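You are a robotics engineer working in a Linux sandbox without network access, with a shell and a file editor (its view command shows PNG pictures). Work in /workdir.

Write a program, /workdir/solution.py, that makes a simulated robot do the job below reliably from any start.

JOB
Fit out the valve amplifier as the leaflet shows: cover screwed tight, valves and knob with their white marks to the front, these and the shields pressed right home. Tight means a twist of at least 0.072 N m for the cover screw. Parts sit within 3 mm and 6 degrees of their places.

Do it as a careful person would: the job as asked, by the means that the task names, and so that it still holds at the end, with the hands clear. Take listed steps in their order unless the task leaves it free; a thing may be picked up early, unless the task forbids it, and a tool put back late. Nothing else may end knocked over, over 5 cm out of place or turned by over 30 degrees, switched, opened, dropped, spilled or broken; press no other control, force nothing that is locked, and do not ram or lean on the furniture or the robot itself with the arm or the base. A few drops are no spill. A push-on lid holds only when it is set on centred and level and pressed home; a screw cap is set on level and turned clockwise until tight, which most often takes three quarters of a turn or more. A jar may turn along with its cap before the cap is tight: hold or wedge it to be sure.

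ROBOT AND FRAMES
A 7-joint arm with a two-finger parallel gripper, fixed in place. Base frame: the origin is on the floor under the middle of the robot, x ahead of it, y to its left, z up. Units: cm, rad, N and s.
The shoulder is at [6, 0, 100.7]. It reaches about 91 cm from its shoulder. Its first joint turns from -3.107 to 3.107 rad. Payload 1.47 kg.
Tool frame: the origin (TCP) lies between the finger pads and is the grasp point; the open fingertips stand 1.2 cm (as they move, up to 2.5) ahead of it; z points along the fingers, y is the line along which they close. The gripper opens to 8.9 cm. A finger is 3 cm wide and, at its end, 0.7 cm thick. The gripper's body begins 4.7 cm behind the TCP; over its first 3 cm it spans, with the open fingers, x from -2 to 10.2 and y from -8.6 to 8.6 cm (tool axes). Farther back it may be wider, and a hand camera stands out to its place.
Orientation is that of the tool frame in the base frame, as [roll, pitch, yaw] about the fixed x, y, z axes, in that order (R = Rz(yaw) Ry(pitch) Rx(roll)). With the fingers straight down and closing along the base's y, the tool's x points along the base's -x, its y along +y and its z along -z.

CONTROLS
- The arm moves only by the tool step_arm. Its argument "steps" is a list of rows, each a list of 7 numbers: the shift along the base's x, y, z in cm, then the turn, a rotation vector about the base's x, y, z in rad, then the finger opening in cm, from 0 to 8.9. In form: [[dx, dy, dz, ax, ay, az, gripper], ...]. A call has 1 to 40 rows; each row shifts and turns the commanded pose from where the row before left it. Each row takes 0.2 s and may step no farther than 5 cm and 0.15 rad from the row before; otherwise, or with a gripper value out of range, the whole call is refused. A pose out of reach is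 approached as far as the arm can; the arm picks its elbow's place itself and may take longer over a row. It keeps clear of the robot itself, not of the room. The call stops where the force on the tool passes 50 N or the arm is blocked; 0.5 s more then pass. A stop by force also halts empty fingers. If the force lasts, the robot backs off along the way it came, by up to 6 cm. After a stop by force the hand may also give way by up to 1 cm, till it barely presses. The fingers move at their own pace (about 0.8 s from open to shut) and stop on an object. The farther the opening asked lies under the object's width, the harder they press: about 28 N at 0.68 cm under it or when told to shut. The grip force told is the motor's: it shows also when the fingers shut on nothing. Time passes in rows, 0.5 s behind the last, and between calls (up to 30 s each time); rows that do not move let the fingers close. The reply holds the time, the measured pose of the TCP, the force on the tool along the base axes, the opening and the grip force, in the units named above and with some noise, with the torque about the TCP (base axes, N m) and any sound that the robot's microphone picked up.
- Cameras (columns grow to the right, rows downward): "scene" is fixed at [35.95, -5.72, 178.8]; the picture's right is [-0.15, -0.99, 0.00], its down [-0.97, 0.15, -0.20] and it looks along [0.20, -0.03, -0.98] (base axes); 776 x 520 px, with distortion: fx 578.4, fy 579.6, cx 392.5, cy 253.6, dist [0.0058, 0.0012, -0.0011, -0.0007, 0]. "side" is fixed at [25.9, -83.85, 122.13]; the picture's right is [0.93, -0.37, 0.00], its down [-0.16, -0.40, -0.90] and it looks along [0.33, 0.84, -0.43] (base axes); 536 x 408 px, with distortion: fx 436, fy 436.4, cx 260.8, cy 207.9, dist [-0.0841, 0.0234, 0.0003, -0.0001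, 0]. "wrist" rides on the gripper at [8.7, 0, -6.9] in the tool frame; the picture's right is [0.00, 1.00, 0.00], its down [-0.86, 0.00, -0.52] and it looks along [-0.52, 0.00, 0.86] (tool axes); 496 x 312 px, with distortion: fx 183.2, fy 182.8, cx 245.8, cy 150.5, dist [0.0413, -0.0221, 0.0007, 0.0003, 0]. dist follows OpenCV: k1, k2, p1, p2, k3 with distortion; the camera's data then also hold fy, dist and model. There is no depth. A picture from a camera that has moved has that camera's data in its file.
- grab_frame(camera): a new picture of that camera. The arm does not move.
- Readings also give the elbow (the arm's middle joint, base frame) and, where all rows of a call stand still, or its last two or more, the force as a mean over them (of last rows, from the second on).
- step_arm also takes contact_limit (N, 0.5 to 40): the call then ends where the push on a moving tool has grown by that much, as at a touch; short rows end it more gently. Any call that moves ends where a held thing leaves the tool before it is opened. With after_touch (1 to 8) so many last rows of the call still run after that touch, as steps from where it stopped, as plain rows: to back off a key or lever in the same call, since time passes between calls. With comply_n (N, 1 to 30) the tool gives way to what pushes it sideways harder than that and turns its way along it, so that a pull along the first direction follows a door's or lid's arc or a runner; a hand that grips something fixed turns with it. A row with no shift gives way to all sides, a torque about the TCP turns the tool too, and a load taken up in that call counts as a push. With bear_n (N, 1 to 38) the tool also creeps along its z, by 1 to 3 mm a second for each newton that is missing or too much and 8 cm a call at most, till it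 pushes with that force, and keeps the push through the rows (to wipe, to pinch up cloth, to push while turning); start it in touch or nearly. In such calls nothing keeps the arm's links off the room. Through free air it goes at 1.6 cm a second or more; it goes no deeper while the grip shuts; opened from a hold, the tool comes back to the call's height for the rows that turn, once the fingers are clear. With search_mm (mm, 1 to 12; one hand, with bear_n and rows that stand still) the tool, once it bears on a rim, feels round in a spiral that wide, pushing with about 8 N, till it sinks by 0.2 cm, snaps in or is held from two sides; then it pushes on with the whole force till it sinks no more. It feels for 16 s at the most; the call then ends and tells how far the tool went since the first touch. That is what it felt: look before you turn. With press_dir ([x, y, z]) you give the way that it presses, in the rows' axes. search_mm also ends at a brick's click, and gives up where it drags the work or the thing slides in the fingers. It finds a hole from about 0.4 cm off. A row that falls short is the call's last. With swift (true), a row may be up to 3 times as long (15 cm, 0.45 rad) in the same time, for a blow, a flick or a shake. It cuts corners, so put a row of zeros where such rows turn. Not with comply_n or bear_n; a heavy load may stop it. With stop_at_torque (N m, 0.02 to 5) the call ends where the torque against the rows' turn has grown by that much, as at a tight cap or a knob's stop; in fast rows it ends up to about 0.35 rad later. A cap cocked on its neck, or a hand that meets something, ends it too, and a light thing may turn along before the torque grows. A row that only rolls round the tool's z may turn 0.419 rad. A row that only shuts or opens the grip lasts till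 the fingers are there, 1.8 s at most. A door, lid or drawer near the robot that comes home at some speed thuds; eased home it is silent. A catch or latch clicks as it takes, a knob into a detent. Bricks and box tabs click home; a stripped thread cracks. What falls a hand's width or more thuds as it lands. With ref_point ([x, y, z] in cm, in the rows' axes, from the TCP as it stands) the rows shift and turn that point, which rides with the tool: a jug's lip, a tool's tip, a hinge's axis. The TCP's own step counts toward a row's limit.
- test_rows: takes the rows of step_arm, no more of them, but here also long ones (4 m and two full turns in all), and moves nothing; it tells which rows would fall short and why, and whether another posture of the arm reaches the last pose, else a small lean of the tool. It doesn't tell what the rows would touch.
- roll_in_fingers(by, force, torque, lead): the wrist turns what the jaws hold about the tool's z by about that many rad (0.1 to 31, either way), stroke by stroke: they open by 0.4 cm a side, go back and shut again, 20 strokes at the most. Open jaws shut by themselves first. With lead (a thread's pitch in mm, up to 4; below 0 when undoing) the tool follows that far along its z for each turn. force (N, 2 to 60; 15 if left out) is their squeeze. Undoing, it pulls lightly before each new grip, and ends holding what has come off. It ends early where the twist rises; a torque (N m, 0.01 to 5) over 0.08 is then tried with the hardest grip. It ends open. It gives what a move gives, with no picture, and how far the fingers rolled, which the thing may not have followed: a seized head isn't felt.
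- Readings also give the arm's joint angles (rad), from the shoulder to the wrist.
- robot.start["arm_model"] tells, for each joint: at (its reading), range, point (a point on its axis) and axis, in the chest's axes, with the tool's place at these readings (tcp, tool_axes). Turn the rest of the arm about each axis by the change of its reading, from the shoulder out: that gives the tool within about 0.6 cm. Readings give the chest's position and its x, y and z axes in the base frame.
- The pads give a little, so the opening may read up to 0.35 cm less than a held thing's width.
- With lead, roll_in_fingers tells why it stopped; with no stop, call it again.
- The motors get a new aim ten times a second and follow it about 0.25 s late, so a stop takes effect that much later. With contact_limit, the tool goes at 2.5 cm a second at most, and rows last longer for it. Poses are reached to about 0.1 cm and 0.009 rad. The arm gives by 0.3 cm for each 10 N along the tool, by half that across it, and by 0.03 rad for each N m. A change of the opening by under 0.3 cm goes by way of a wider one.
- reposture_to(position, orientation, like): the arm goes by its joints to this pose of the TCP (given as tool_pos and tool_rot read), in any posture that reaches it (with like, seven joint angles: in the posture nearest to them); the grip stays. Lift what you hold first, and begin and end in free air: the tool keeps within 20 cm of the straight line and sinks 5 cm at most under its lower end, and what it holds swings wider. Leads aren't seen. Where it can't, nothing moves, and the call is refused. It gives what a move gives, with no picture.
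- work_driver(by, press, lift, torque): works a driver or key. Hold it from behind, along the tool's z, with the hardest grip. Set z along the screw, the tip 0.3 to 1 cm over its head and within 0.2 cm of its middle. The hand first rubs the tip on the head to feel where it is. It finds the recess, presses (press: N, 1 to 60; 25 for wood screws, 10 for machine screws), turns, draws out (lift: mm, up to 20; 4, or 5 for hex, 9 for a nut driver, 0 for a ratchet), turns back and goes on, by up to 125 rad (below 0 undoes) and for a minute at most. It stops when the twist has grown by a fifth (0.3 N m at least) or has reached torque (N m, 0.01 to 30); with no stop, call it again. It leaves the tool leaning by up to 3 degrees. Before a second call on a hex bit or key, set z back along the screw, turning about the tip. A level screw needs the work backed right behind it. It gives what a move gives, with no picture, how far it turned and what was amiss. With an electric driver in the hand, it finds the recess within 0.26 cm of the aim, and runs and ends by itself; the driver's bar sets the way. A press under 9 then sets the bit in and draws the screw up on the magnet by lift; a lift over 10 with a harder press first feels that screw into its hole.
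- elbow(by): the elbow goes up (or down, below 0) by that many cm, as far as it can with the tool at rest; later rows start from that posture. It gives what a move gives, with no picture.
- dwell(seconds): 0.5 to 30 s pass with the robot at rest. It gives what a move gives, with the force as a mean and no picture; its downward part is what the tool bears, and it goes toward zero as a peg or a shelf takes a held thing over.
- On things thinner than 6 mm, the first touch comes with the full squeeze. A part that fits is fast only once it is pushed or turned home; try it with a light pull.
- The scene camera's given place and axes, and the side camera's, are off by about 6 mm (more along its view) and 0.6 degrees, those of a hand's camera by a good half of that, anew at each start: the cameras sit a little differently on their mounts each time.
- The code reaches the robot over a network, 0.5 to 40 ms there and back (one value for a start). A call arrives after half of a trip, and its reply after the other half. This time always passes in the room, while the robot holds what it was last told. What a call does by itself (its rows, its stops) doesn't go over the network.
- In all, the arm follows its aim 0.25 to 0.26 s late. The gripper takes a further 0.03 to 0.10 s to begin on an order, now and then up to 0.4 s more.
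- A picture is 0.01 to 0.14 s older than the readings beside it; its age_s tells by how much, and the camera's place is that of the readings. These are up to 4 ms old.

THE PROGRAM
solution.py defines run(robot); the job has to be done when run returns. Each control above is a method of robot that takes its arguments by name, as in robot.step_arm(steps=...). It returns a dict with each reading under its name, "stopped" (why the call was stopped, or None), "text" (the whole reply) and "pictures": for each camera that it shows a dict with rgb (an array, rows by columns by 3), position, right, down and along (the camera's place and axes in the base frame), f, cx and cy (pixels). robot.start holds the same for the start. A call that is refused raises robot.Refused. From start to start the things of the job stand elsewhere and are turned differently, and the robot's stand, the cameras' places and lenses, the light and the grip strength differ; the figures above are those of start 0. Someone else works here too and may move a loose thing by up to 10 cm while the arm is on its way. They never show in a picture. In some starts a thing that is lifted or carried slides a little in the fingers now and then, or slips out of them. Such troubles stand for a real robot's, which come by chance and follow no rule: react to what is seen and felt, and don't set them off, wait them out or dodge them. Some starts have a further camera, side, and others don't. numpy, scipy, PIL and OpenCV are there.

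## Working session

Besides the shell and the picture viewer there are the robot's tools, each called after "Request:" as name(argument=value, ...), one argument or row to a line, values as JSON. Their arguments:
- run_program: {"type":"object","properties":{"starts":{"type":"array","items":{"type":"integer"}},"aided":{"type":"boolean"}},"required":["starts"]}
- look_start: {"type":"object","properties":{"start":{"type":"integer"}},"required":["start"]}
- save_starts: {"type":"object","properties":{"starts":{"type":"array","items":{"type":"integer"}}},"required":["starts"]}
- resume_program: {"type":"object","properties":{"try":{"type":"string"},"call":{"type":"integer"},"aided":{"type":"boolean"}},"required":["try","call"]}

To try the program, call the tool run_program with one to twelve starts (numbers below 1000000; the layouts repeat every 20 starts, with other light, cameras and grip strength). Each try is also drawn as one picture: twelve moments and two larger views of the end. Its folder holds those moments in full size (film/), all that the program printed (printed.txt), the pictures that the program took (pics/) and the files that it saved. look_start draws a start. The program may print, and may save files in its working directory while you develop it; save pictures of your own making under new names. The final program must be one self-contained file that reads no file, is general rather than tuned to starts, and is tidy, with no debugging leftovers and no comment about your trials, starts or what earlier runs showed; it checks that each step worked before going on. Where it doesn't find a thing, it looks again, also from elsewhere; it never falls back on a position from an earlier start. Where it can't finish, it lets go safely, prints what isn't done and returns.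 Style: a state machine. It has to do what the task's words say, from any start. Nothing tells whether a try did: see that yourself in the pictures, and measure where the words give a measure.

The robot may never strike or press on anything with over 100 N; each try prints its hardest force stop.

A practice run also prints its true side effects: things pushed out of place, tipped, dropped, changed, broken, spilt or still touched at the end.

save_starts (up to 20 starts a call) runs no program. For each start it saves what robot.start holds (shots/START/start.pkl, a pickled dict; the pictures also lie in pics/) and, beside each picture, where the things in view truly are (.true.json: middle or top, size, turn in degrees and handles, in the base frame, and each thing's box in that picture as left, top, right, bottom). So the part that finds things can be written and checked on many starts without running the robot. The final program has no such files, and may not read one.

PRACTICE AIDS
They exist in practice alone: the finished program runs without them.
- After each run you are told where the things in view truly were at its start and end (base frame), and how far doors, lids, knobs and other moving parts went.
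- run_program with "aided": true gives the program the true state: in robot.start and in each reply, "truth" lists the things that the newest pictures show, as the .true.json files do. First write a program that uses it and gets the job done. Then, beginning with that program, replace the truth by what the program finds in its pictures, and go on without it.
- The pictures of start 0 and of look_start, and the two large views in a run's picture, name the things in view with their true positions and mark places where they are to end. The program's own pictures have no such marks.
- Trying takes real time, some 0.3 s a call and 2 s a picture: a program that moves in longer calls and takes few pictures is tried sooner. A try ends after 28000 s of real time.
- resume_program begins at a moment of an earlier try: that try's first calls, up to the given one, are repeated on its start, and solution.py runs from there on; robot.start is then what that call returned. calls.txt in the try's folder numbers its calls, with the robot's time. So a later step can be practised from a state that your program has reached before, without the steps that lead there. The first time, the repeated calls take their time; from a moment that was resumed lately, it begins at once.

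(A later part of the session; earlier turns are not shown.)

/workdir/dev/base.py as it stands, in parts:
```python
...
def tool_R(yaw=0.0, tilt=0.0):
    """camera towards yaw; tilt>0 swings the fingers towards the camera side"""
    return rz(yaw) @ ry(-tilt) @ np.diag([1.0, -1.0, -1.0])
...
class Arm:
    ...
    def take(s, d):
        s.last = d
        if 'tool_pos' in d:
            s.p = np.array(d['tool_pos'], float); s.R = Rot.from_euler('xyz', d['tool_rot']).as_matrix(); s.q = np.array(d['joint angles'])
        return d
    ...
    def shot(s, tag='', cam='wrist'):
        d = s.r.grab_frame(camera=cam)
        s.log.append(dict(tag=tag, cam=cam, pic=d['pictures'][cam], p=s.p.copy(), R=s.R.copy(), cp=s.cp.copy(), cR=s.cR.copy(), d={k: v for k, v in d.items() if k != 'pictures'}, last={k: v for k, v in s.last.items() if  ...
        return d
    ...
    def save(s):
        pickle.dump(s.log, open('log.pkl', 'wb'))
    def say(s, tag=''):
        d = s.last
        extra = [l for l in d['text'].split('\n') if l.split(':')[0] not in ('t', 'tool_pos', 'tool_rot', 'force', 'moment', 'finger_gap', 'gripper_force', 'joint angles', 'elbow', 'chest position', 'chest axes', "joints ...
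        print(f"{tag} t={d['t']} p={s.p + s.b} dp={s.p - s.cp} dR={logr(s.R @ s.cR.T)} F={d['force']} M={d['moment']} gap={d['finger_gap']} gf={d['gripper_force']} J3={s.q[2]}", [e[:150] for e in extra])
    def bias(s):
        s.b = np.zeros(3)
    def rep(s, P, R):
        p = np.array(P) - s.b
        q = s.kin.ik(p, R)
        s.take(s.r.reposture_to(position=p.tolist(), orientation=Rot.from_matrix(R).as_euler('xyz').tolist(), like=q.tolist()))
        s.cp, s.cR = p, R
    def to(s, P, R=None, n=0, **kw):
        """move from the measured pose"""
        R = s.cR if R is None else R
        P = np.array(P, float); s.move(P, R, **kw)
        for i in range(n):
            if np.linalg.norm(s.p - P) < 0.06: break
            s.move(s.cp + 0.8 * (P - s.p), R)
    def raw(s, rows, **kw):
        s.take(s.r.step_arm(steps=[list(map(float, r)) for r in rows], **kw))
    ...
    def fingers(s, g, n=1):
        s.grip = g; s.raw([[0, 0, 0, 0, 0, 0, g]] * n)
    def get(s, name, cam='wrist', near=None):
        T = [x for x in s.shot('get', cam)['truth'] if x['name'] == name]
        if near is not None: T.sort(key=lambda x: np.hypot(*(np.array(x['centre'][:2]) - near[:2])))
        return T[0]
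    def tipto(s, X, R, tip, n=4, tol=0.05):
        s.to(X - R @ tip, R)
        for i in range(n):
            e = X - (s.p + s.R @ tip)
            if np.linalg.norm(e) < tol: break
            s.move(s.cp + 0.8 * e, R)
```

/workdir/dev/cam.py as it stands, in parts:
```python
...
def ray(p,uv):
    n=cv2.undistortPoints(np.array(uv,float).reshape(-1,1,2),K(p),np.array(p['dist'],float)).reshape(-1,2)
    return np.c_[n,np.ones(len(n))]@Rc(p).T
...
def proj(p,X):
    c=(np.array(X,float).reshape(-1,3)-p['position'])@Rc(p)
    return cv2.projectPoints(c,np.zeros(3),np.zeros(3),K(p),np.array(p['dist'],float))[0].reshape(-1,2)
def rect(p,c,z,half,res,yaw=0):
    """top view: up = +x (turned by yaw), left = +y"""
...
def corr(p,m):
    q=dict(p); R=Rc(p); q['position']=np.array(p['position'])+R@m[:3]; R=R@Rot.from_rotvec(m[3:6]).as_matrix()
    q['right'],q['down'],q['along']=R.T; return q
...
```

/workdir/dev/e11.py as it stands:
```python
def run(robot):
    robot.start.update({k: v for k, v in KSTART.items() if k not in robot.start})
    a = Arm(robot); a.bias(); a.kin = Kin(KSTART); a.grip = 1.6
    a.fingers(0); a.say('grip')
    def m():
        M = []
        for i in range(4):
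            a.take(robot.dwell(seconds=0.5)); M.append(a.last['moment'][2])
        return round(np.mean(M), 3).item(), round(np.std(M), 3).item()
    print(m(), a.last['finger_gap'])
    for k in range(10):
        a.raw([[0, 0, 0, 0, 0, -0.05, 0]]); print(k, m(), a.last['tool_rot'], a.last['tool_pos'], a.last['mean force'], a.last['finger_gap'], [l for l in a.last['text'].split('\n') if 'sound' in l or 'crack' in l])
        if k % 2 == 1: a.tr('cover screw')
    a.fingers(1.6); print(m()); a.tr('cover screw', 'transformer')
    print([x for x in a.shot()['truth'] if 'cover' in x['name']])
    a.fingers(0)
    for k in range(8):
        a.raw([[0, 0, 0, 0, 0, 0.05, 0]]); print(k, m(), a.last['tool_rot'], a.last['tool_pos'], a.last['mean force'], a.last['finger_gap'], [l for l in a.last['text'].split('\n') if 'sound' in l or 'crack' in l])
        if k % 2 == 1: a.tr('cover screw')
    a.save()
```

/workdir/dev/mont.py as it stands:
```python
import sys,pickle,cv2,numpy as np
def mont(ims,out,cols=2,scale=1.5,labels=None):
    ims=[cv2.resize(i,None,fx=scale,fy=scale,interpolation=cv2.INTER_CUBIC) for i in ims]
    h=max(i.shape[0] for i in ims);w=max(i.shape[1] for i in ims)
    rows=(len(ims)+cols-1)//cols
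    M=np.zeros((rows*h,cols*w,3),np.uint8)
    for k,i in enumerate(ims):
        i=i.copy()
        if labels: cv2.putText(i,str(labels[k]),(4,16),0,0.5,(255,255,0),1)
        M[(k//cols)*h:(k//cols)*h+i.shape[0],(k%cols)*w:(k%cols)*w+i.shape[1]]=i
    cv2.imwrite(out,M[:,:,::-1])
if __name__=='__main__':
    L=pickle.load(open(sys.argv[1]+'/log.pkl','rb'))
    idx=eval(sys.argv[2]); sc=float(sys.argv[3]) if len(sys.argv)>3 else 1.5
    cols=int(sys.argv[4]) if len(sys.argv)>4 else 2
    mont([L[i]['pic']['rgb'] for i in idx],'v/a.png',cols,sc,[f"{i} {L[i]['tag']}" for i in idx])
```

Request:
run_program(
  starts=[0],
  aided=true,
)

```text
start 0: the program ran to its end; ended at 71 s after 59 calls; force stops 0; side effects: none; picture: runs/016_start0/film.png
truly, at the start (base frame, cm): amplifier chassis middle [53.8, -8.0, 78.5], turned -90.0 degrees; transformer cover middle [52.6, -36.4, 75.6], turned -88.0 degrees; cover screw middle [62.6, -36.9, 75.6], turned 164.0 degrees; cover screw middle [61.6, -40.3, 75.6], turned 164.0 degrees; volume knob middle [52.9, -27.6, 73.9], turned -50.0 degrees; rectifier valve middle [65.8, 16.9, 79.5], turned -141.0 degrees; driver valve middle [53.3, 23.3, 78.6], turned 159.0 degrees; driver valve middle [57.8, 16.3, 78.6], turned -126.0 degrees; power valve middle [61.3, 23.8, 80.4], turned 144.0 degrees; power valve middle [69.3, 24.3, 80.4], turned -161.0 degrees; valve shield middle [44.2, -31.2, 77.1], turned 180.0 degrees; valve shield middle [45.7, -41.5, 77.1], turned 179.0 degrees; cross screwdriver middle [45.0, 36.0, 74.5], turned -90.0 degrees; electric cross screwdriver middle [62.7, 38.5, 88.9], turned -90.0 degrees; woofer screw middle [52.3, 33.1, 75.6], turned 180.0 degrees; woofer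 screw middle [52.3, 36.7, 75.6], turned 180.0 degrees
truly, at the end (base frame, cm): amplifier chassis middle [53.8, -8.0, 78.5], turned -90.0 degrees; transformer cover middle [52.6, -36.4, 75.6], turned -88.0 degrees; cover screw middle [62.6, -36.9, 75.6], turned 164.0 degrees; cover screw middle [61.6, -40.3, 75.6], turned 164.0 degrees; volume knob middle [48.9, -7.8, 80.3], turned -78.0 degrees; rectifier valve middle [53.7, -8.0, 82.8], turned 180.0 degrees; driver valve middle [53.3, 23.3, 78.6], turned 159.0 degrees; driver valve middle [57.8, 16.3, 78.6], turned -126.0 degrees; power valve middle [61.3, 23.8, 80.4], turned 144.0 degrees; power valve middle [69.3, 24.3, 80.4], turned -161.0 degrees; valve shield middle [44.2, -31.2, 77.1], turned 180.0 degrees; valve shield middle [45.7, -41.5, 77.1], turned 179.0 degrees; cross screwdriver middle [74.1, -4.0, 74.5], turned -79.0 degrees; electric cross screwdriver middle [72.3, -36.3, 88.9], turned -113.0 degrees; way bar (green end pushed in: it drives in; red: o middle [71.9, -36.1, 83.8], slid to 0.5 (shut -0.5, open 0.5); valve rack middle [61.5, 20.2, 74.3], turned -86.0 degrees
truly, parts that move: way bar (green end pushed in: it drives in; red: o slides from -5 (shut) to 5 (open) mm: 5 at the start, 5 to 5 on the way, 5 at the end; electric cross screwdriver shaft turns from 0 (shut) to 360 (open) degrees: -0 at the start, -0 to -0 on the way, -0 at the end
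 [48.9, -7.8, 80.3] -78.0 40
grip t=48.0 p=[65.87 17.01 82.29] dp=[-0.066  0.014  0.046] dR=[-0.001 -0.001 -0.   ] F=[-0.2, 0.1, 0.8] M=[-0.04, 0.01, -0.05] gap=3.56 gf=23.6 J3=-0.012 ['mean force: [0.21, 0.05, 0.2]']
      []
     tifier valve [65.8, 16.9, 79.6] -141.0 0
lift t=49.1 p=[65.77 16.96 84.85] dp=[-0.03  0.06  0.05] dR=[-0.001 -0.001 -0.   ] F=[-0.1, -0.9, -0.1] M=[0.0, -0.01, -0.01] gap=3.56 gf=23.9 J3=-0.016 []
      []
up t=51.4 p=[ 65.53  16.81 101.04] dp=[-0.27 -0.09  0.04] dR=[-0.001 -0.001 -0.   ] F=[-0.6, 0.5, -0.6] M=[0.03, 0.0, -0.02] gap=3.56 gf=24.1 J3=-0.03 ['mean force: [0.07, 0.07, -0.42]']
      []
     tifier valve [65.5, 16.6, 98.3] -141.0 0
over t=55.8 p=[53.66 -8.04 87.4 ] dp=[0.033 0.031 0.17 ] dR=[0.001 0.005 0.004] F=[-0.5, 0.1, -0.3] M=[0.01, 0.01, -0.02] gap=3.56 gf=23.5 J3=-0.07 []
      []
     tifier valve [53.5, -8.1, 84.7] -180.0 0
touch t=57.9 p=[53.73 -8.01 86.78] dp=[ 0.103  0.061 -0.45 ] dR=[0.009 0.001 0.006] F=[0.6, 1.1, -0.1] M=[0.09, -0.07, 0.03] gap=3.56 gf=23.6 J3=-0.07 ["stopped in row 8: the force on the tool changed by as much as was asked; the commanded pose now lies on the row's line, as far along as the tool got"]
      []
   bottom [53.726 -7.94  78.59 ]
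     tifier valve [53.6, -8.1, 84.0] -180.0 0
bear 6 t=60.0 p=[53.78 -7.97 86.15] dp=[ 0.153  0.101 -1.08 ] dR=[ 0.004  0.002 -0.001] F=[-0.3, 1.7, 3.9] M=[0.2, 0.06, 0.04] gap=3.56 gf=24.4 J3=-0.07 ['mean force: [-0.66, 2.49, 2.94]']
      []
   bottom [53.761 -7.938 77.96 ]
bear 12 t=62.1 p=[53.81 -8.   85.95] dp=[ 0.183  0.071 -1.28 ] dR=[ 0.005  0.006 -0.001] F=[-4.6, 3.4, 11.2] M=[0.23, 0.34, -0.01] gap=3.56 gf=23.7 J3=-0.07 ['mean force: [-3.21, 2.78, 9.71]']
      []
   bottom [53.757 -7.959 77.76 ]
bear 20 t=64.2 p=[53.81 -7.96 85.51] dp=[ 0.183  0.111 -1.72 ] dR=[ 0.004  0.005 -0.001] F=[-6.5, 3.1, 17.3] M=[0.19, 0.39, -0.04] gap=3.56 gf=24.1 J3=-0.072 ['mean force: [-7.49, 3.5, 17.17]', 'heard: snap']
      ['heard: snap']
   bottom [53.772 -7.929 77.32 ]
bear 30 t=66.4 p=[53.89 -7.97 85.47] dp=[ 0.263  0.101 -1.76 ] dR=[ 0.006  0.001 -0.003] F=[-11.6, 7.0, 29.3] M=[0.28, 0.48, -0.07] gap=3.56 gf=24.4 J3=-0.072 ['mean force: [-12.25, 5.23, 28.06]']
      []
   bottom [53.881 -7.922 77.28 ]
     tifier valve [53.7, -8.0, 82.8] -180.0 1
relax t=68.7 p=[53.89 -7.96 85.47] dp=[0.   0.01 0.  ] dR=[ 0.006  0.    -0.003] F=[-4.3, 4.5, 14.6] M=[0.24, 0.23, -0.08] gap=3.56 gf=24.2 J3=-0.073 []
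      []
     tifier valve [53.7, -8.0, 82.8] 180.0 1
```

```bash
cd /workdir; cut -c1-420 runs/016_start0/printed.txt
```

```text
grip t=11.3 p=[ 52.89 -27.71  75.86] dp=[-0.026 -0.166  0.008] dR=[0.003 0.003 0.003] F=[-0.5, 0.2, 0.0] M=[-0.03, 0.02, 0.03] gap=2.8 gf=27.4 J3=0.009 ['mean force: [0.16, 0.01, -0.05]']
      []
     volume knob [52.9, -27.6, 73.9] -50.0 0
lift t=12.5 p=[ 52.78 -27.69  78.54] dp=[-0.12 -0.09  0.14] dR=[0.001 0.004 0.003] F=[0.4, 1.0, -1.4] M=[0.03, -0.02, 0.02] gap=2.8 gf=27.2 J3=0.005 []
      []
up t=15.0 p=[ 52.87 -27.77  97.17] dp=[-0.03 -0.17  0.17] dR=[0.003 0.003 0.003] F=[-0.4, 0.3, -0.3] M=[0.0, -0.02, 0.01] gap=2.8 gf=27.3 J3=-0.017 ['mean force: [-0.06, 0.13, -0.06]']
      []
     volume knob [52.9, -27.7, 95.2] -50.0 0
over t=23.3 p=[47.76 -7.88 84.11] dp=[0.011 0.12  0.074] dR=[0.    0.    0.001] F=[0.3, -0.7, 0.8] M=[-0.06, -0.01, 0.01] gap=2.8 gf=27.0 J3=-0.003 []
      []
     volume knob [47.8, -7.9, 82.1] -90.0 0
touch t=26.3 p=[47.89 -7.9  83.15] dp=[ 0.141  0.1   -0.886] dR=[0.001 0.001 0.001] F=[-0.3, 0.3, 0.4] M=[-0.01, 0.01, -0.02] gap=2.8 gf=27.5 J3=-0.003 ["stopped in row 12: the force on the tool changed by as much as was asked; the commanded pose now lies on the row's line, as far along as the tool got"]
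      []
   bottom [47.887 -7.897 80.29 ]
     volume knob [47.9, -7.9, 81.2] -90.0 0
bear 6 t=28.4 p=[47.97 -7.89 83.14] dp=[ 0.221  0.11  -0.896] dR=[-0.     0.003  0.001] F=[-2.3, 0.4, 6.4] M=[0.01, 0.15, 0.0] gap=2.8 gf=27.5 J3=-0.003 ['mean force: [-2.25, 0.55, 5.79]']
      []
   bottom [47.963 -7.89  80.28 ]
bear 12 t=30.5 p=[48.09 -7.88 83.06] dp=[ 0.341  0.12  -0.976] dR=[ 0.001 -0.004  0.003] F=[-1.4, 1.7, 9.9] M=[0.08, 0.13, -0.02] gap=2.8 gf=27.3 J3=-0.003 ['mean force: [-2.22, 0.97, 10.71]']
      []
   bottom [48.102 -7.876 80.2  ]
bear 20 t=32.6 p=[48.44 -7.72 82.26] dp=[ 0.691  0.28  -1.776] dR=[ 0.002 -0.01   0.005] F=[1.8, 5.3, 16.2] M=[0.07, 0.15, -0.03] gap=2.78 gf=26.7 J3=-0.002 ['mean force: [-0.17, 4.31, 15.43]']
      []
   bottom [48.468 -7.713 79.4  ]
bear 30 t=34.8 p=[48.64 -7.76 81.9 ] dp=[ 0.891  0.24  -2.136] dR=[ 0.004 -0.021  0.003] F=[-0.8, 5.1, 28.5] M=[0.23, 0.08, -0.04] gap=2.78 gf=26.2 J3=-0.002 ['mean force: [-2.45, 5.46, 27.22]']
      []
   bottom [48.701 -7.748 79.041]
     volume knob [48.8, -7.6, 80.3] -77.0 40
relax t=37.1 p=[48.62 -7.8  81.92] dp=[-0.02 -0.04  0.02] dR=[ 0.001 -0.02   0.005] F=[6.4, 4.2, 10.6] M=[0.12, -0.07, -0.04] gap=2.78 gf=25.7 J3=-0.005 []
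      []
     volume knob [48.9, -7.8, 80.3] -78.0 40
grip t=48.0 p=[65.87 17.01 82.29] dp=[-0.066  0.014  0.046] dR=[-0.001 -0.001 -0.   ] F=[-0.2, 0.1, 0.8] M=[-0.04, 0.01, -0.05] gap=3.56 gf=23.6 J3=-0.012 ['mean force: [0.21, 0.05, 0.2]']
      []
     tifier valve [65.8, 16.9, 79.6] -141.0 0
lift t=49.1 p=[65.77 16.96 84.85] dp=[-0.03  0.06  0.05] dR=[-0.001 -0.001 -0.   ] F=[-0.1, -0.9, -0.1] M=[0.0, -0.01, -0.01] gap=3.56 gf=23.9 J3=-0.016 []
      []
up t=51.4 p=[ 65.53  16.81 101.04] dp=[-0.27 -0.09  0.04] dR=[-0.001 -0.001 -0.   ] F=[-0.6, 0.5, -0.6] M=[0.03, 0.0, -0.02] gap=3.56 gf=24.1 J3=-0.03 ['mean force: [0.07, 0.07, -0.42]']
      []
     tifier valve [65.5, 16.6, 98.3] -141.0 0
over t=55.8 p=[53.66 -8.04 87.4 ] dp=[0.033 0.031 0.17 ] dR=[0.001 0.005 0.004] F=[-0.5, 0.1, -0.3] M=[0.01, 0.01, -0.02] gap=3.56 gf=23.5 J3=-0.07 []
      []
     tifier valve [53.5, -8.1, 84.7] -180.0 0
touch t=57.9 p=[53.73 -8.01 86.78] dp=[ 0.103  0.061 -0.45 ] dR=[0.009 0.001 0.006] F=[0.6, 1.1, -0.1] M=[0.09, -0.07, 0.03] gap=3.56 gf=23.6 J3=-0.07 ["stopped in row 8: the force on the tool changed by as much as was asked; the commanded pose now lies on the row's line, as far along as the tool got"]
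      []
   bottom [53.726 -7.94  78.59 ]
     tifier valve [53.6, -8.1, 84.0] -180.0 0
bear 6 t=60.0 p=[53.78 -7.97 86.15] dp=[ 0.153  0.101 -1.08 ] dR=[ 0.004  0.002 -0.001] F=[-0.3, 1.7, 3.9] M=[0.2, 0.06, 0.04] gap=3.56 gf=24.4 J3=-0.07 ['mean force: [-0.66, 2.49, 2.94]']
      []
   bottom [53.761 -7.938 77.96 ]
bear 12 t=62.1 p=[53.81 -8.   85.95] dp=[ 0.183  0.071 -1.28 ] dR=[ 0.005  0.006 -0.001] F=[-4.6, 3.4, 11.2] M=[0.23, 0.34, -0.01] gap=3.56 gf=23.7 J3=-0.07 ['mean force: [-3.21, 2.78, 9.71]']
      []
   bottom [53.757 -7.959 77.76 ]
bear 20 t=64.2 p=[53.81 -7.96 85.51] dp=[ 0.183  0.111 -1.72 ] dR=[ 0.004  0.005 -0.001] F=[-6.5, 3.1, 17.3] M=[0.19, 0.39, -0.04] gap=3.56 gf=24.1 J3=-0.072 ['mean force: [-7.49, 3.5, 17.17]', 'heard: snap']
      ['heard: snap']
   bottom [53.772 -7.929 77.32 ]
bear 30 t=66.4 p=[53.89 -7.97 85.47] dp=[ 0.263  0.101 -1.76 ] dR=[ 0.006  0.001 -0.003] F=[-11.6, 7.0, 29.3] M=[0.28, 0.48, -0.07] gap=3.56 gf=24.4 J3=-0.072 ['mean force: [-12.25, 5.23, 28.06]']
      []
   bottom [53.881 -7.922 77.28 ]
     tifier valve [53.7, -8.0, 82.8] -180.0 1
relax t=68.7 p=[53.89 -7.96 85.47] dp=[0.   0.01 0.  ] dR=[ 0.006  0.    -0.003] F=[-4.3, 4.5, 14.6] M=[0.24, 0.23, -0.08] gap=3.56 gf=24.2 J3=-0.073 []
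      []
     tifier valve [53.7, -8.0, 82.8] 180.0 1
```

```bash
cd /workdir; ls runs; python3 - <<'E'
import sys; sys.path.insert(0,'dev')
from cam import *; from mont import mont; import pickle
np.set_printoptions(precision=3,suppress=True)
m=pickle.load(open('dev/m0.pkl','rb')); print(m)
L=pickle.load(open('runs/003_start0/log.pkl','rb'))+pickle.load(open('runs/002_start0/log.pkl','rb'))
# hand-read tip pixels in the 6x crops (crop origin = int(uv)-30)
tips={6:(186,228),7:(506-360,197),8:(878-720,152),9:(1309-1080,200),10:(212,521-360),11:(545-360,594-360),17:(904-720,508-360),18:(1265-1080,534-360),19:(181,875-720),20:(499-360,904-720)}
dots={6:(190,292),7:(437-360,180),8:(834-720,70),9:(1380-1080,177),10:(254,430-360),17:(904-720,438-360),18:(1261-1080,420-360)}
for name,D in (('tip',tips),('dot',dots)):
    A=np.zeros((3,3));b=np.zeros(3);rs=[]
    for i,t in D.items():
        p=corr(L[i]['pic'],m); uv=proj(p,[47.75,-8,79.5])[0].astype(int)-30+(np.array(t)+.5)/6-.5
        r=ray(p,uv)[0]; r/=np.linalg.norm(r); M=np.eye(3)-np.outer(r,r); A+=M; b+=M@p['position']; rs.append((M,p['position']))
    X=np.linalg.solve(A,b); print(name,X,[round(float(np.linalg.norm(M@(X-o))),2) for M,o in rs])
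E
python3 dev/mont.py runs/016_start0 "[0,1,2,3,4,5]" 1.4 2
```

```text
002_start0
003_start0
004_start0
005_start0
006_start0
007_start0
008_start0
009_start19
010_start19
011_start0
012_start0
013_start0
014_start0
015_start0
016_start0
[ 0.32   0.162 -0.196 -0.002 -0.    -0.006]
tip [47.238 -8.007 80.384] [0.02, 0.03, 0.05, 0.02, 0.04, 0.07, 0.04, 0.04, 0.04, 0.02]
dot [45.456 -8.071 78.945] [0.02, 0.03, 0.03, 0.01, 0.03, 0.01, 0.0]
```

View /workdir/v/a.png

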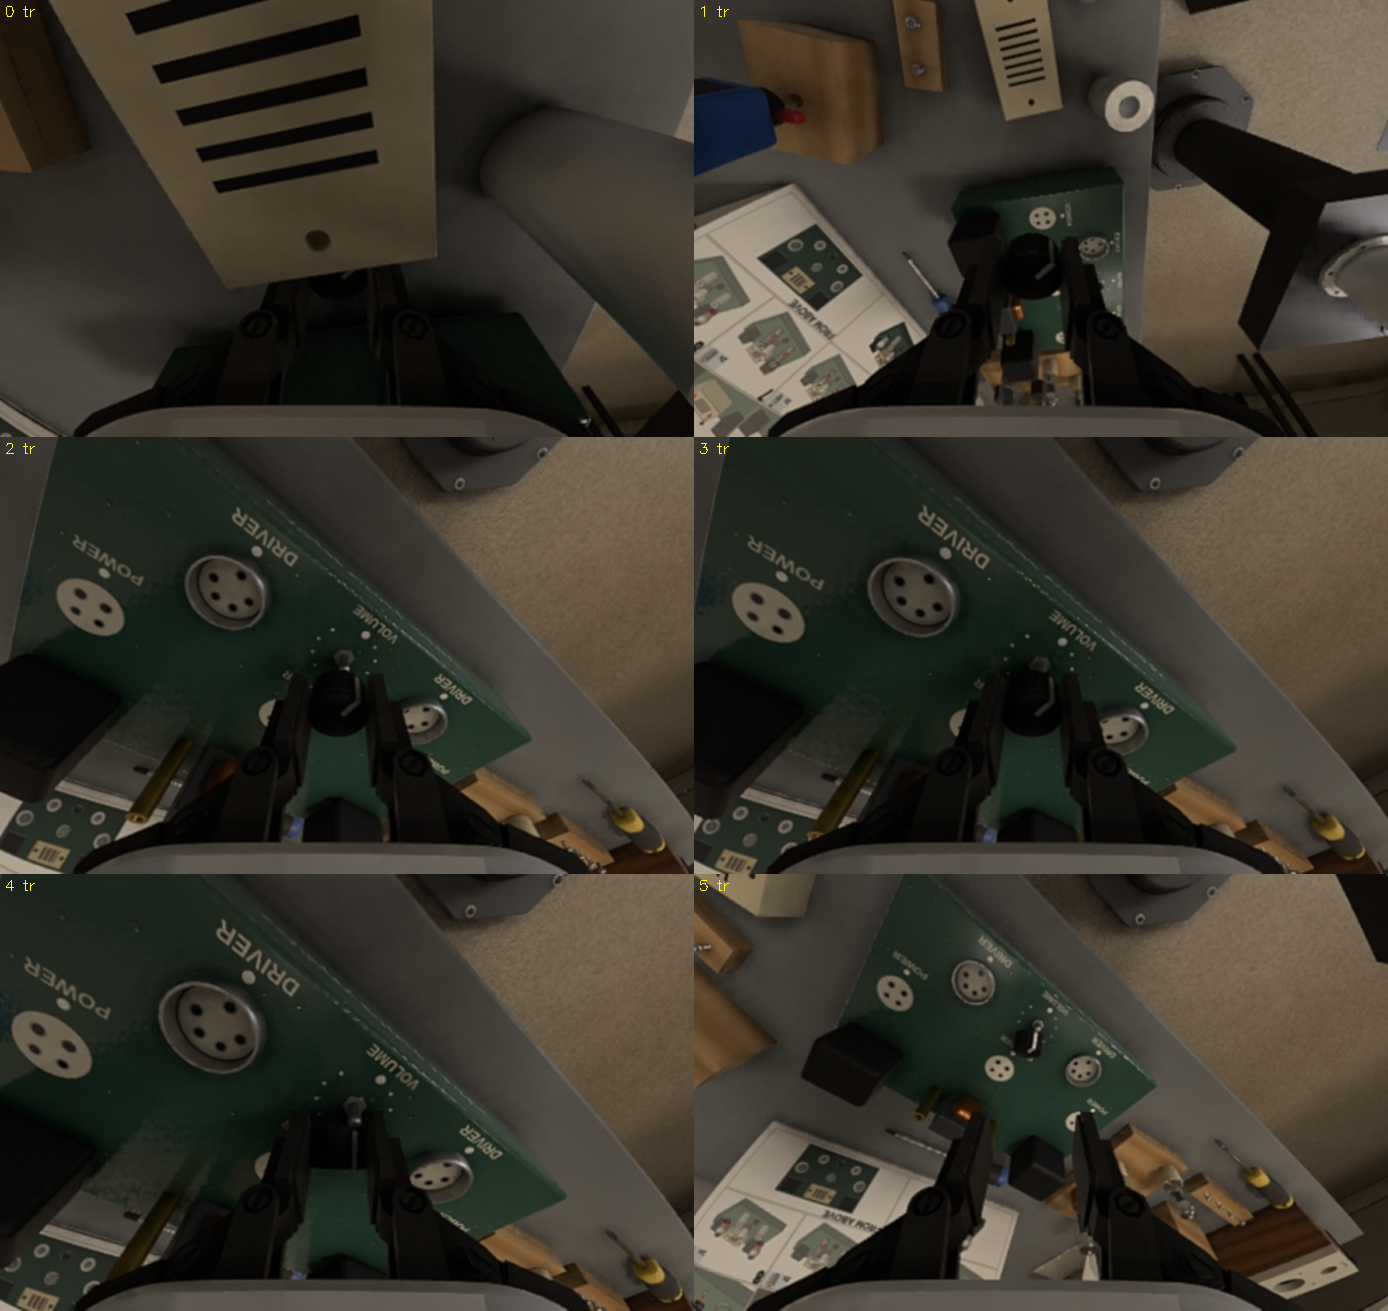

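```bash
cd /workdir; cat > dev/ba2.py <<'E'
import sys; sys.path.insert(0,'dev')
from cam import *; import pickle
from scipy.optimize import least_squares
from scipy.spatial.transform import Rotation as Rot
np.set_printoptions(precision=3,suppress=True,linewidth=200)
st=pickle.load(open('shots/0/start.pkl','rb'))
R0=Rot.from_euler('xyz',st['tool_rot']).as_matrix()
b=np.array(st['pictures']['wrist']['position'])-(np.array(st['tool_pos'])+R0@[8.673,-0.008,-6.957]); print('b',b)
L=[l for l in pickle.load(open('runs/003_start0/log.pkl','rb'))[6:12]]+pickle.load(open('runs/002_start0/log.pkl','rb'))[:7]
for l in L: l['pic']['position']=np.array(l['pic']['position'])-b
C=np.array([53.8,-8,0]); Z=78.8
pts={}
for n,(u,v) in dict(pl=(-.4,11.8),pr=(-.4,-11.8),re=(-0.2,0)).items():
    for k,(a,bb) in enumerate([(.58,.56),(.58,-.56),(-.58,.6),(-.58,-.6)]): pts[f'{n}{k}']=((u+a,v+bb,Z),'dark',.25)
    pts[n+'dot']=((u-2.4,v,Z),'light',.25)
for n,(u,v) in dict(dl=(-6,6.8),dr=(-6,-6.8)).items():
    for k,a in enumerate(np.radians([180,90,-90,30,-30])): pts[f'{n}{k}']=((u+.96*np.cos(a),v+.96*np.sin(a),Z),'dark',.22)
    pts[n+'dot']=((u-2.4,v,Z),'light',.25)
pts['kdot']=((-8.45,0,Z),'light',.25)
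for a in range(-120,151,30): pts[f'ring{a}']=((-6.6+1.8*np.cos(np.radians(a)),1.8*np.sin(np.radians(a)),Z),'light',.12)
pts['postl']=((6.6,3.9,83.8),'post',.25); pts['postr']=((6.6,-3.9,83.8),'post',.25)
def find(p,X,kind,r,srch):
    res=.03; h=srch+2.2*r
    im=rect(p,X,X[2],(h,h),res).astype('f4'); g=im.mean(2) if kind!='post' else im[...,0]
    n=int(2*r/res); yy,xx=np.mgrid[-n:n+1,-n:n+1]*res; t=cv2.GaussianBlur((np.hypot(xx,yy)<r).astype('f4'),(0,0),2)*(1 if kind=='light' else -1)
    s=cv2.matchTemplate(g,t,cv2.TM_CCOEFF_NORMED); i,j=np.unravel_index(s.argmax(),s.shape)
    if s.max()<.8 or min(i,j)==0 or i==s.shape[0]-1 or j==s.shape[1]-1: return None
    d=lambda a,b,c:(a-c)/(2*(a-2*b+c))
    fi=i+d(*s[i-1:i+2,j])+n+.5; fj=j+d(*s[i,j-1:j+2])+n+.5
    if np.ptp(g[i:i+2*n,j:j+2*n])<25: return None
    return proj(p,[X[0]+h-fi*res,X[1]+h-fj*res,X[2]])[0]
names=list(pts); X=np.array([pts[n][0] for n in names])+C
m=pickle.load(open('dev/m0.pkl','rb'))
for it,srch in enumerate([.4,.3,.2]):
    obs=[]
    for i,l in enumerate(L):
        p=corr(l['pic'],m)
        for k,n in enumerate(names):
            uv=find(p,X[k],pts[n][1],pts[n][2],srch)
            if uv is not None: obs.append((i,k,uv))
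    X0=X.copy()
    def f(x):
        XX=x[6:].reshape(-1,3); P=[proj(corr(l['pic'],x[:6]),XX) for l in L]
        return np.r_[np.concatenate([P[i][k]-uv for i,k,uv in obs]),.1*(XX-X0).ravel()]
    r=least_squares(f,np.r_[m,X.ravel()],loss='soft_l1',f_scale=.3); m=r.x[:6]; X=r.x[6:].reshape(-1,3)
    e=r.fun[:2*len(obs)].reshape(-1,2); print(len(obs),'rms',np.sqrt(np.median(e**2)),m)
for k,n in enumerate(names): print(n,X[k]-C,sum(o[1]==k for o in obs))
for g in ('pl','pr','re'): print(g,np.mean([X[names.index(g+str(k))]-C for k in range(4)],0))
for g,idx in [(g,[names.index(g+str(k)) for k in range(5)]) for g in ('dl','dr')]+[('ring',[k for k,n in enumerate(names) if 'ring' in n])]:
    P=X[idx]-C; s=np.linalg.lstsq(np.c_[2*P[:,:2],np.ones(len(P))],(P[:,:2]**2).sum(1),rcond=None)[0]; print(g,s[:2],np.sqrt(s[2]+s[:2]@s[:2]),np.degrees(np.arctan2(P[:,1]-s[1],P[:,0]-s[0])))
E
python3 dev/ba2.py
```

```text
b [ 0.133 -0.053  0.103]
458 rms 0.08193876452068853 [ 0.318  0.158 -0.202 -0.002  0.    -0.006]
457 rms 0.08241982174248995 [ 0.319  0.157 -0.201 -0.002  0.    -0.006]
457 rms 0.08309900761863268 [ 0.319  0.157 -0.201 -0.002  0.    -0.006]
pl0 [ 0.155 12.34  78.869] 12
pl1 [ 0.158 11.233 78.862] 12
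pl2 [-0.994 12.376 78.87 ] 12
pl3 [-0.994 11.195 78.866] 12
pldot [-2.82  11.786 78.833] 13
pr0 [  0.166 -11.243  78.857] 12
pr1 [  0.165 -12.355  78.856] 12
pr2 [ -0.986 -11.205  78.856] 12
pr3 [ -0.984 -12.39   78.859] 12
prdot [ -2.814 -11.798  78.824] 13
re0 [ 0.357  0.547 78.863] 12
re1 [ 0.359 -0.566 78.864] 12
re2 [-0.792  0.587 78.851] 13
re3 [-0.792 -0.602 78.865] 12
redot [-2.617 -0.005 78.831] 13
dl0 [-7.005  6.788 78.864] 9
dl1 [-6.032  7.749 78.863] 13
dl2 [-6.031  5.824 78.887] 12
dl3 [-5.206  7.272 78.858] 12
dl4 [-5.205  6.307 78.862] 11
dldot [-8.429  6.764 78.885] 7
dr0 [-6.981 -6.798 78.874] 11
dr1 [-6.025 -5.826 78.873] 12
dr2 [-6.025 -7.762 78.856] 12
dr3 [-5.195 -6.323 78.86 ] 12
dr4 [-5.193 -7.301 78.825] 12
drdot [-8.411 -6.797 78.814] 7
kdot [-8.477 -0.006 78.806] 12
ring-120 [-7.55  -1.609 78.818] 12
ring-90 [-6.627 -1.862 78.812] 12
ring-60 [-5.707 -1.607 78.819] 12
ring-30 [-5.028 -0.933 78.81 ] 12
ring0 [-4.777 -0.005 78.811] 12
ring30 [-5.03   0.922 78.823] 13
ring60 [-5.706  1.596 78.828] 12
ring90 [-6.625  1.842 78.82 ] 12
ring120 [-7.553  1.597 78.818] 12
ring150 [-8.226  0.924 78.829] 12
postl [ 6.551  3.911 83.8  ] 5
postr [ 6.553 -3.902 83.786] 5
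pl [-0.419 11.786 78.867]
pr [ -0.41  -11.798  78.857]
re [-0.217 -0.009 78.861]
dl [-6.04   6.787] 0.9637453355979027 [179.919  89.532 -89.473  30.168 -29.864]
dr [-6.022 -6.798] 0.9635229070151504 [-179.999   90.181  -90.223   29.894  -31.248]
ring [-6.629 -0.007] 1.8498502328778628 [-119.921  -89.958  -60.045  -30.049    0.082   30.163   60.078   89.875  119.957  149.763]
```

```bash
cd /workdir; python3 - <<'E'
import pickle
for r in ('002','003'):
    L=pickle.load(open(f'runs/{r}_start0/log.pkl','rb')); print(r,[(i,l['tag']) for i,l in enumerate(L)])
E
python3 dev/mont.py runs/016_start0 "[6,7,8,11]" 1.5 2; cp v/a.png v/b.png;  python3 dev/mont.py runs/003_start0 "[0,1,2,3]" 1.5 2
```

```text
002 [(0, 'chassis_top'), (1, 'chassis_top2'), (2, 'chassis_obl'), (3, 'chassis_front'), (4, 'chassis_frontl'), (5, 'chassis_back'), (6, 'chassis_back_top'), (7, 'cover'), (8, 'cover_top'), (9, 'screws_top'), (10, 'driver'), (11, 'driver_top'), (12, 'driver_side'), (13, 'leaflet'), (14, 'leaflet2'), (15, 'leaflet3'), (16, 'rack'), (17, 'rack_top'), (18, 'rack_low'), (19, 'rack_side')]
003 [(0, 'rack_top'), (1, 'g'), (2, 'g'), (3, 'rack_a'), (4, 'rack_b'), (5, 'rack_c'), (6, 'ch0'), (7, 'ch90'), (8, 'ch150'), (9, 'ch-90'), (10, 'ch-150'), (11, 'ch0b'), (12, 'knob_top'), (13, 'driver'), (14, 'driver_top'), (15, 'leaflet')]
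```

View /workdir/v/a.png

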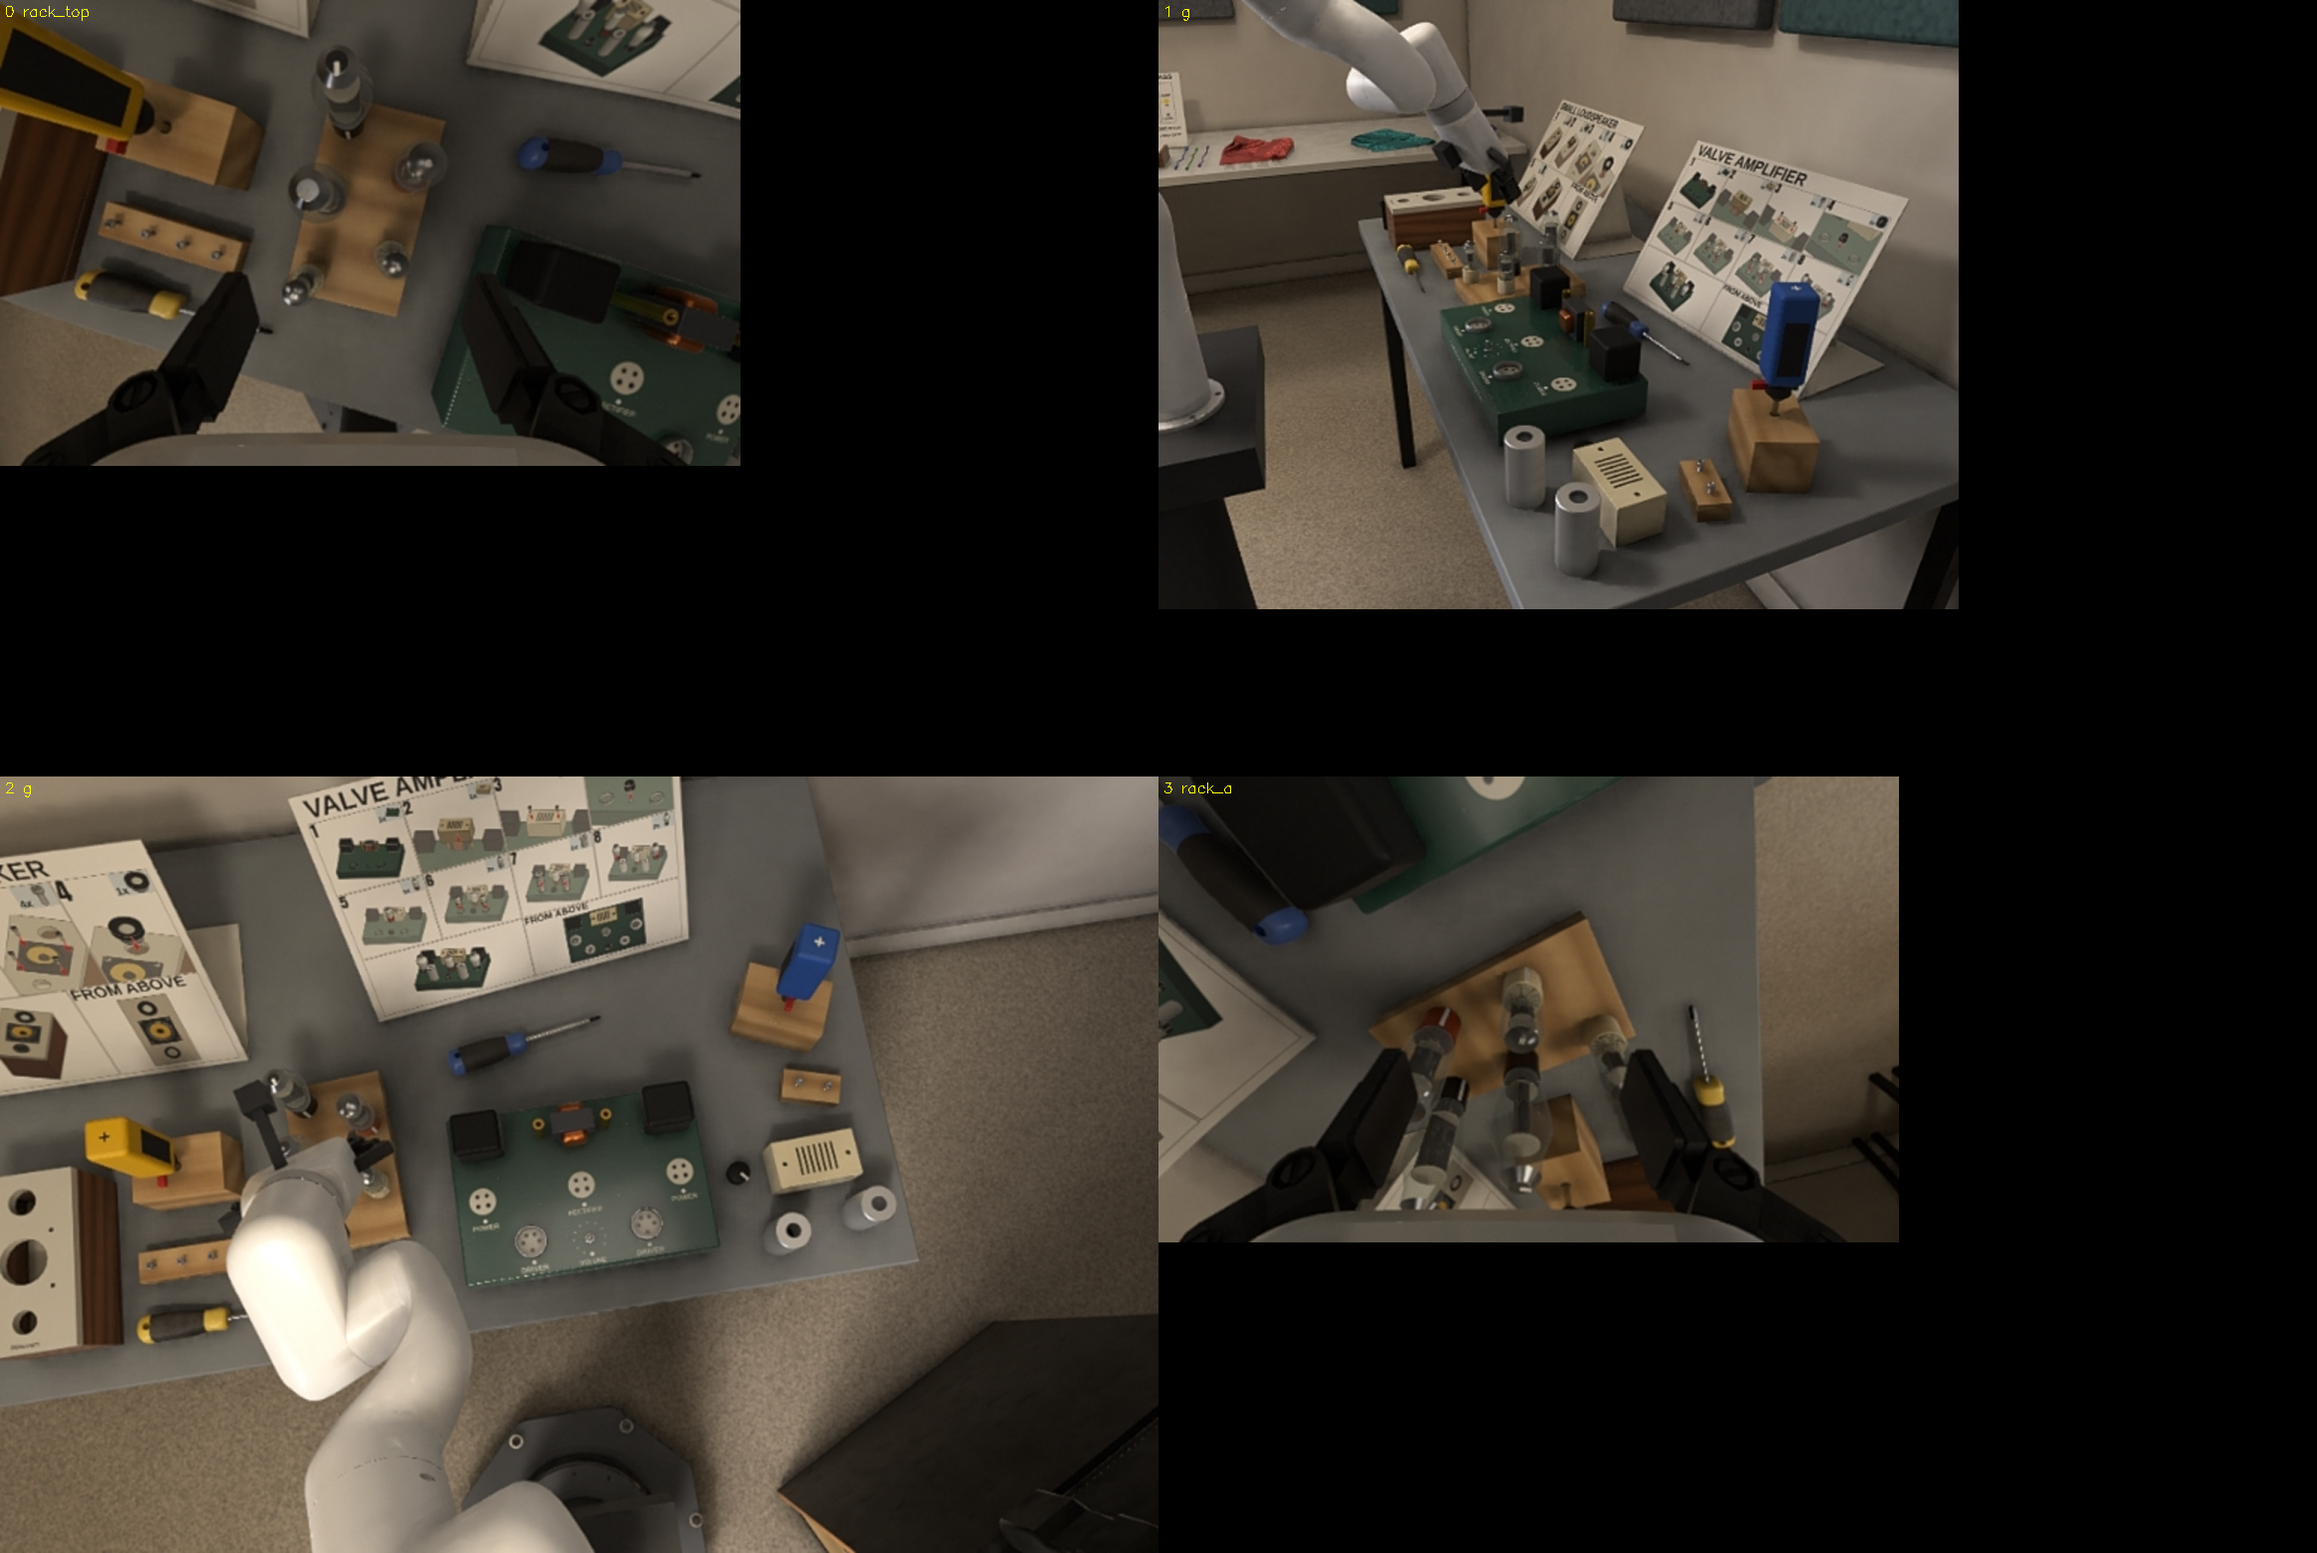

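View /workdir/v/b.png

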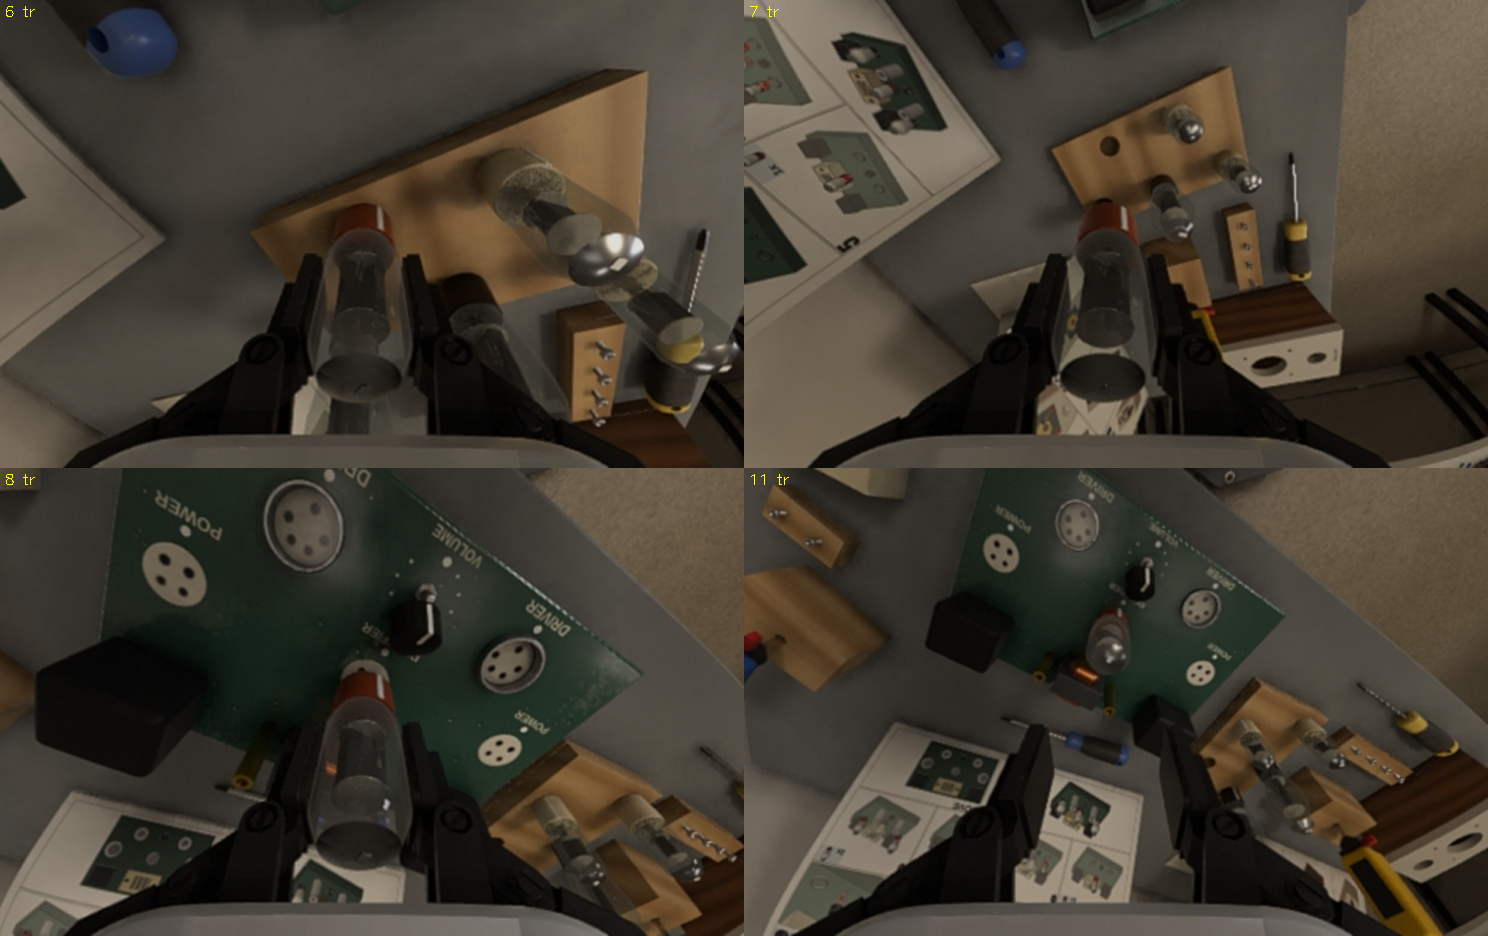

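```bash
cd /workdir; cat > dev/e14.py <<'E'
def run(robot):
    a = Arm(robot); a.bias()
    C = np.array([53.8, -8.0]); rad = math.radians
    def tr(name, near):
        x = a.get(name, near=np.array(near)); print('       truth', x['centre'], x['yaw'], x['tilt'])
    def full(tag):
        a.say(tag)
    def job(name, at, mark, yaw, zg, zb, opening, w, uv, ztouch, lift=97, err=(0, 0, 0)):
        print('=====', name, err)
        R = tool_R(rad(yaw)); P = np.array([*at, zg])
        a.fingers(opening); a.rep([*at, lift], R); a.to(P + [0, 0, 6], R); a.shot('pre ' + name); a.to(P, R, n=2, lin=2); a.fingers(w - 0.7); full('grip')
        L = a.p[2] - zb
        a.to(P + [0, 0, 2.5], lin=1); a.to([*at, lift]); a.take(robot.dwell(seconds=0.5)); full('up'); tr(name, at)
        R = tool_R(rad(yaw + 180 - mark + err[2])); X = np.array([*(C + uv + err[:2]), ztouch + 0.4])
        a.rep([*X[:2], lift], R); off = np.array([0, 0, L]); a.tipto(X + [0, 0, 2], R, off, 0); a.tipto(X, R, off); full('over'); tr(name, X)
        a.raw([[0, 0, -0.15, 0, 0, 0, a.grip]] * 40, contact_limit=3); full('touch'); print('   bottom', a.p + a.R @ off)
        a.raw([[0, 0, 0, 0, 0, 0, a.grip]] * 8, bear_n=20, search_mm=3); full('search'); print('   bottom', a.p + a.R @ off); tr(name, X)
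        a.raw([[0, 0, 0, 0, 0, 0, a.grip]] * 8, bear_n=26); full('bear'); print('   bottom', a.p + a.R @ off)
        a.raw([[0, 0, 0, 0, 0, 0, a.grip]] * 8, bear_n=1); full('relax'); print('   bottom', a.p + a.R @ off)
        a.raw([[0, 0, 0.05, 0, 0, 0, a.grip]] * 4 + [[0, 0, 0, 0, 0, 0, a.grip]] * 3); full('pull'); print('   bottom', a.p + a.R @ off)
        a.raw([[0, 0, 0, 0, 0, 0, a.grip]] * 8, bear_n=15); full('again'); print('   bottom', a.p + a.R @ off)
        a.raw([[0, 0, 0, 0, 0, 0, a.grip]] * 8, bear_n=1)
        a.fingers(opening); a.cp = a.p.copy(); a.to([*a.p[:2], lift]); tr(name, X)
    job('volume knob', (52.9, -27.6), -140, -100, 75.9, 73.0, 4.0, 2.8, (-6.6, 0), 80.3)
    job('rectifier valve', (65.8, 16.9), -141, -110, 82.3, 74.1, 5.0, 3.6, (-0.2, 0), 78.8, 101, (0.15, 0.1, 4))
    job('driver valve', (57.8, 16.3), -126, -90, 81, 74.1, 4.4, 3.0, (-6, -6.8), 80.3, 101)
    job('driver valve', (53.3, 23.3), 159, -160, 81, 74.1, 4.4, 3.0, (-6, 6.8), 80.3, 101, (0.1, -0.15, -6))
    job('valve shield', (44.2, -31.2), 180, 90, 80, 73, 5.8, 4.2, (-6, -6.8), 86.6, 101)
    job('valve shield', (45.7, -41.5), 180, 90, 80, 73, 5.8, 4.2, (-6, 6.8), 86.6, 101, (0.15, 0.15, 0))
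    job('power valve', (61.3, 23.8), 144, -140, 83.3, 74.1, 6.0, 4.6, (-0.4, -11.8), 78.8, 103)
    job('power valve', (69.3, 24.3), -161, -90, 83.3, 74.1, 6.0, 4.6, (-0.4, 11.8), 78.8, 103, (-0.15, 0.1, -4))
    a.save()
E
cat dev/base.py dev/e14.py > solution.py
```

```text
(no output)
```

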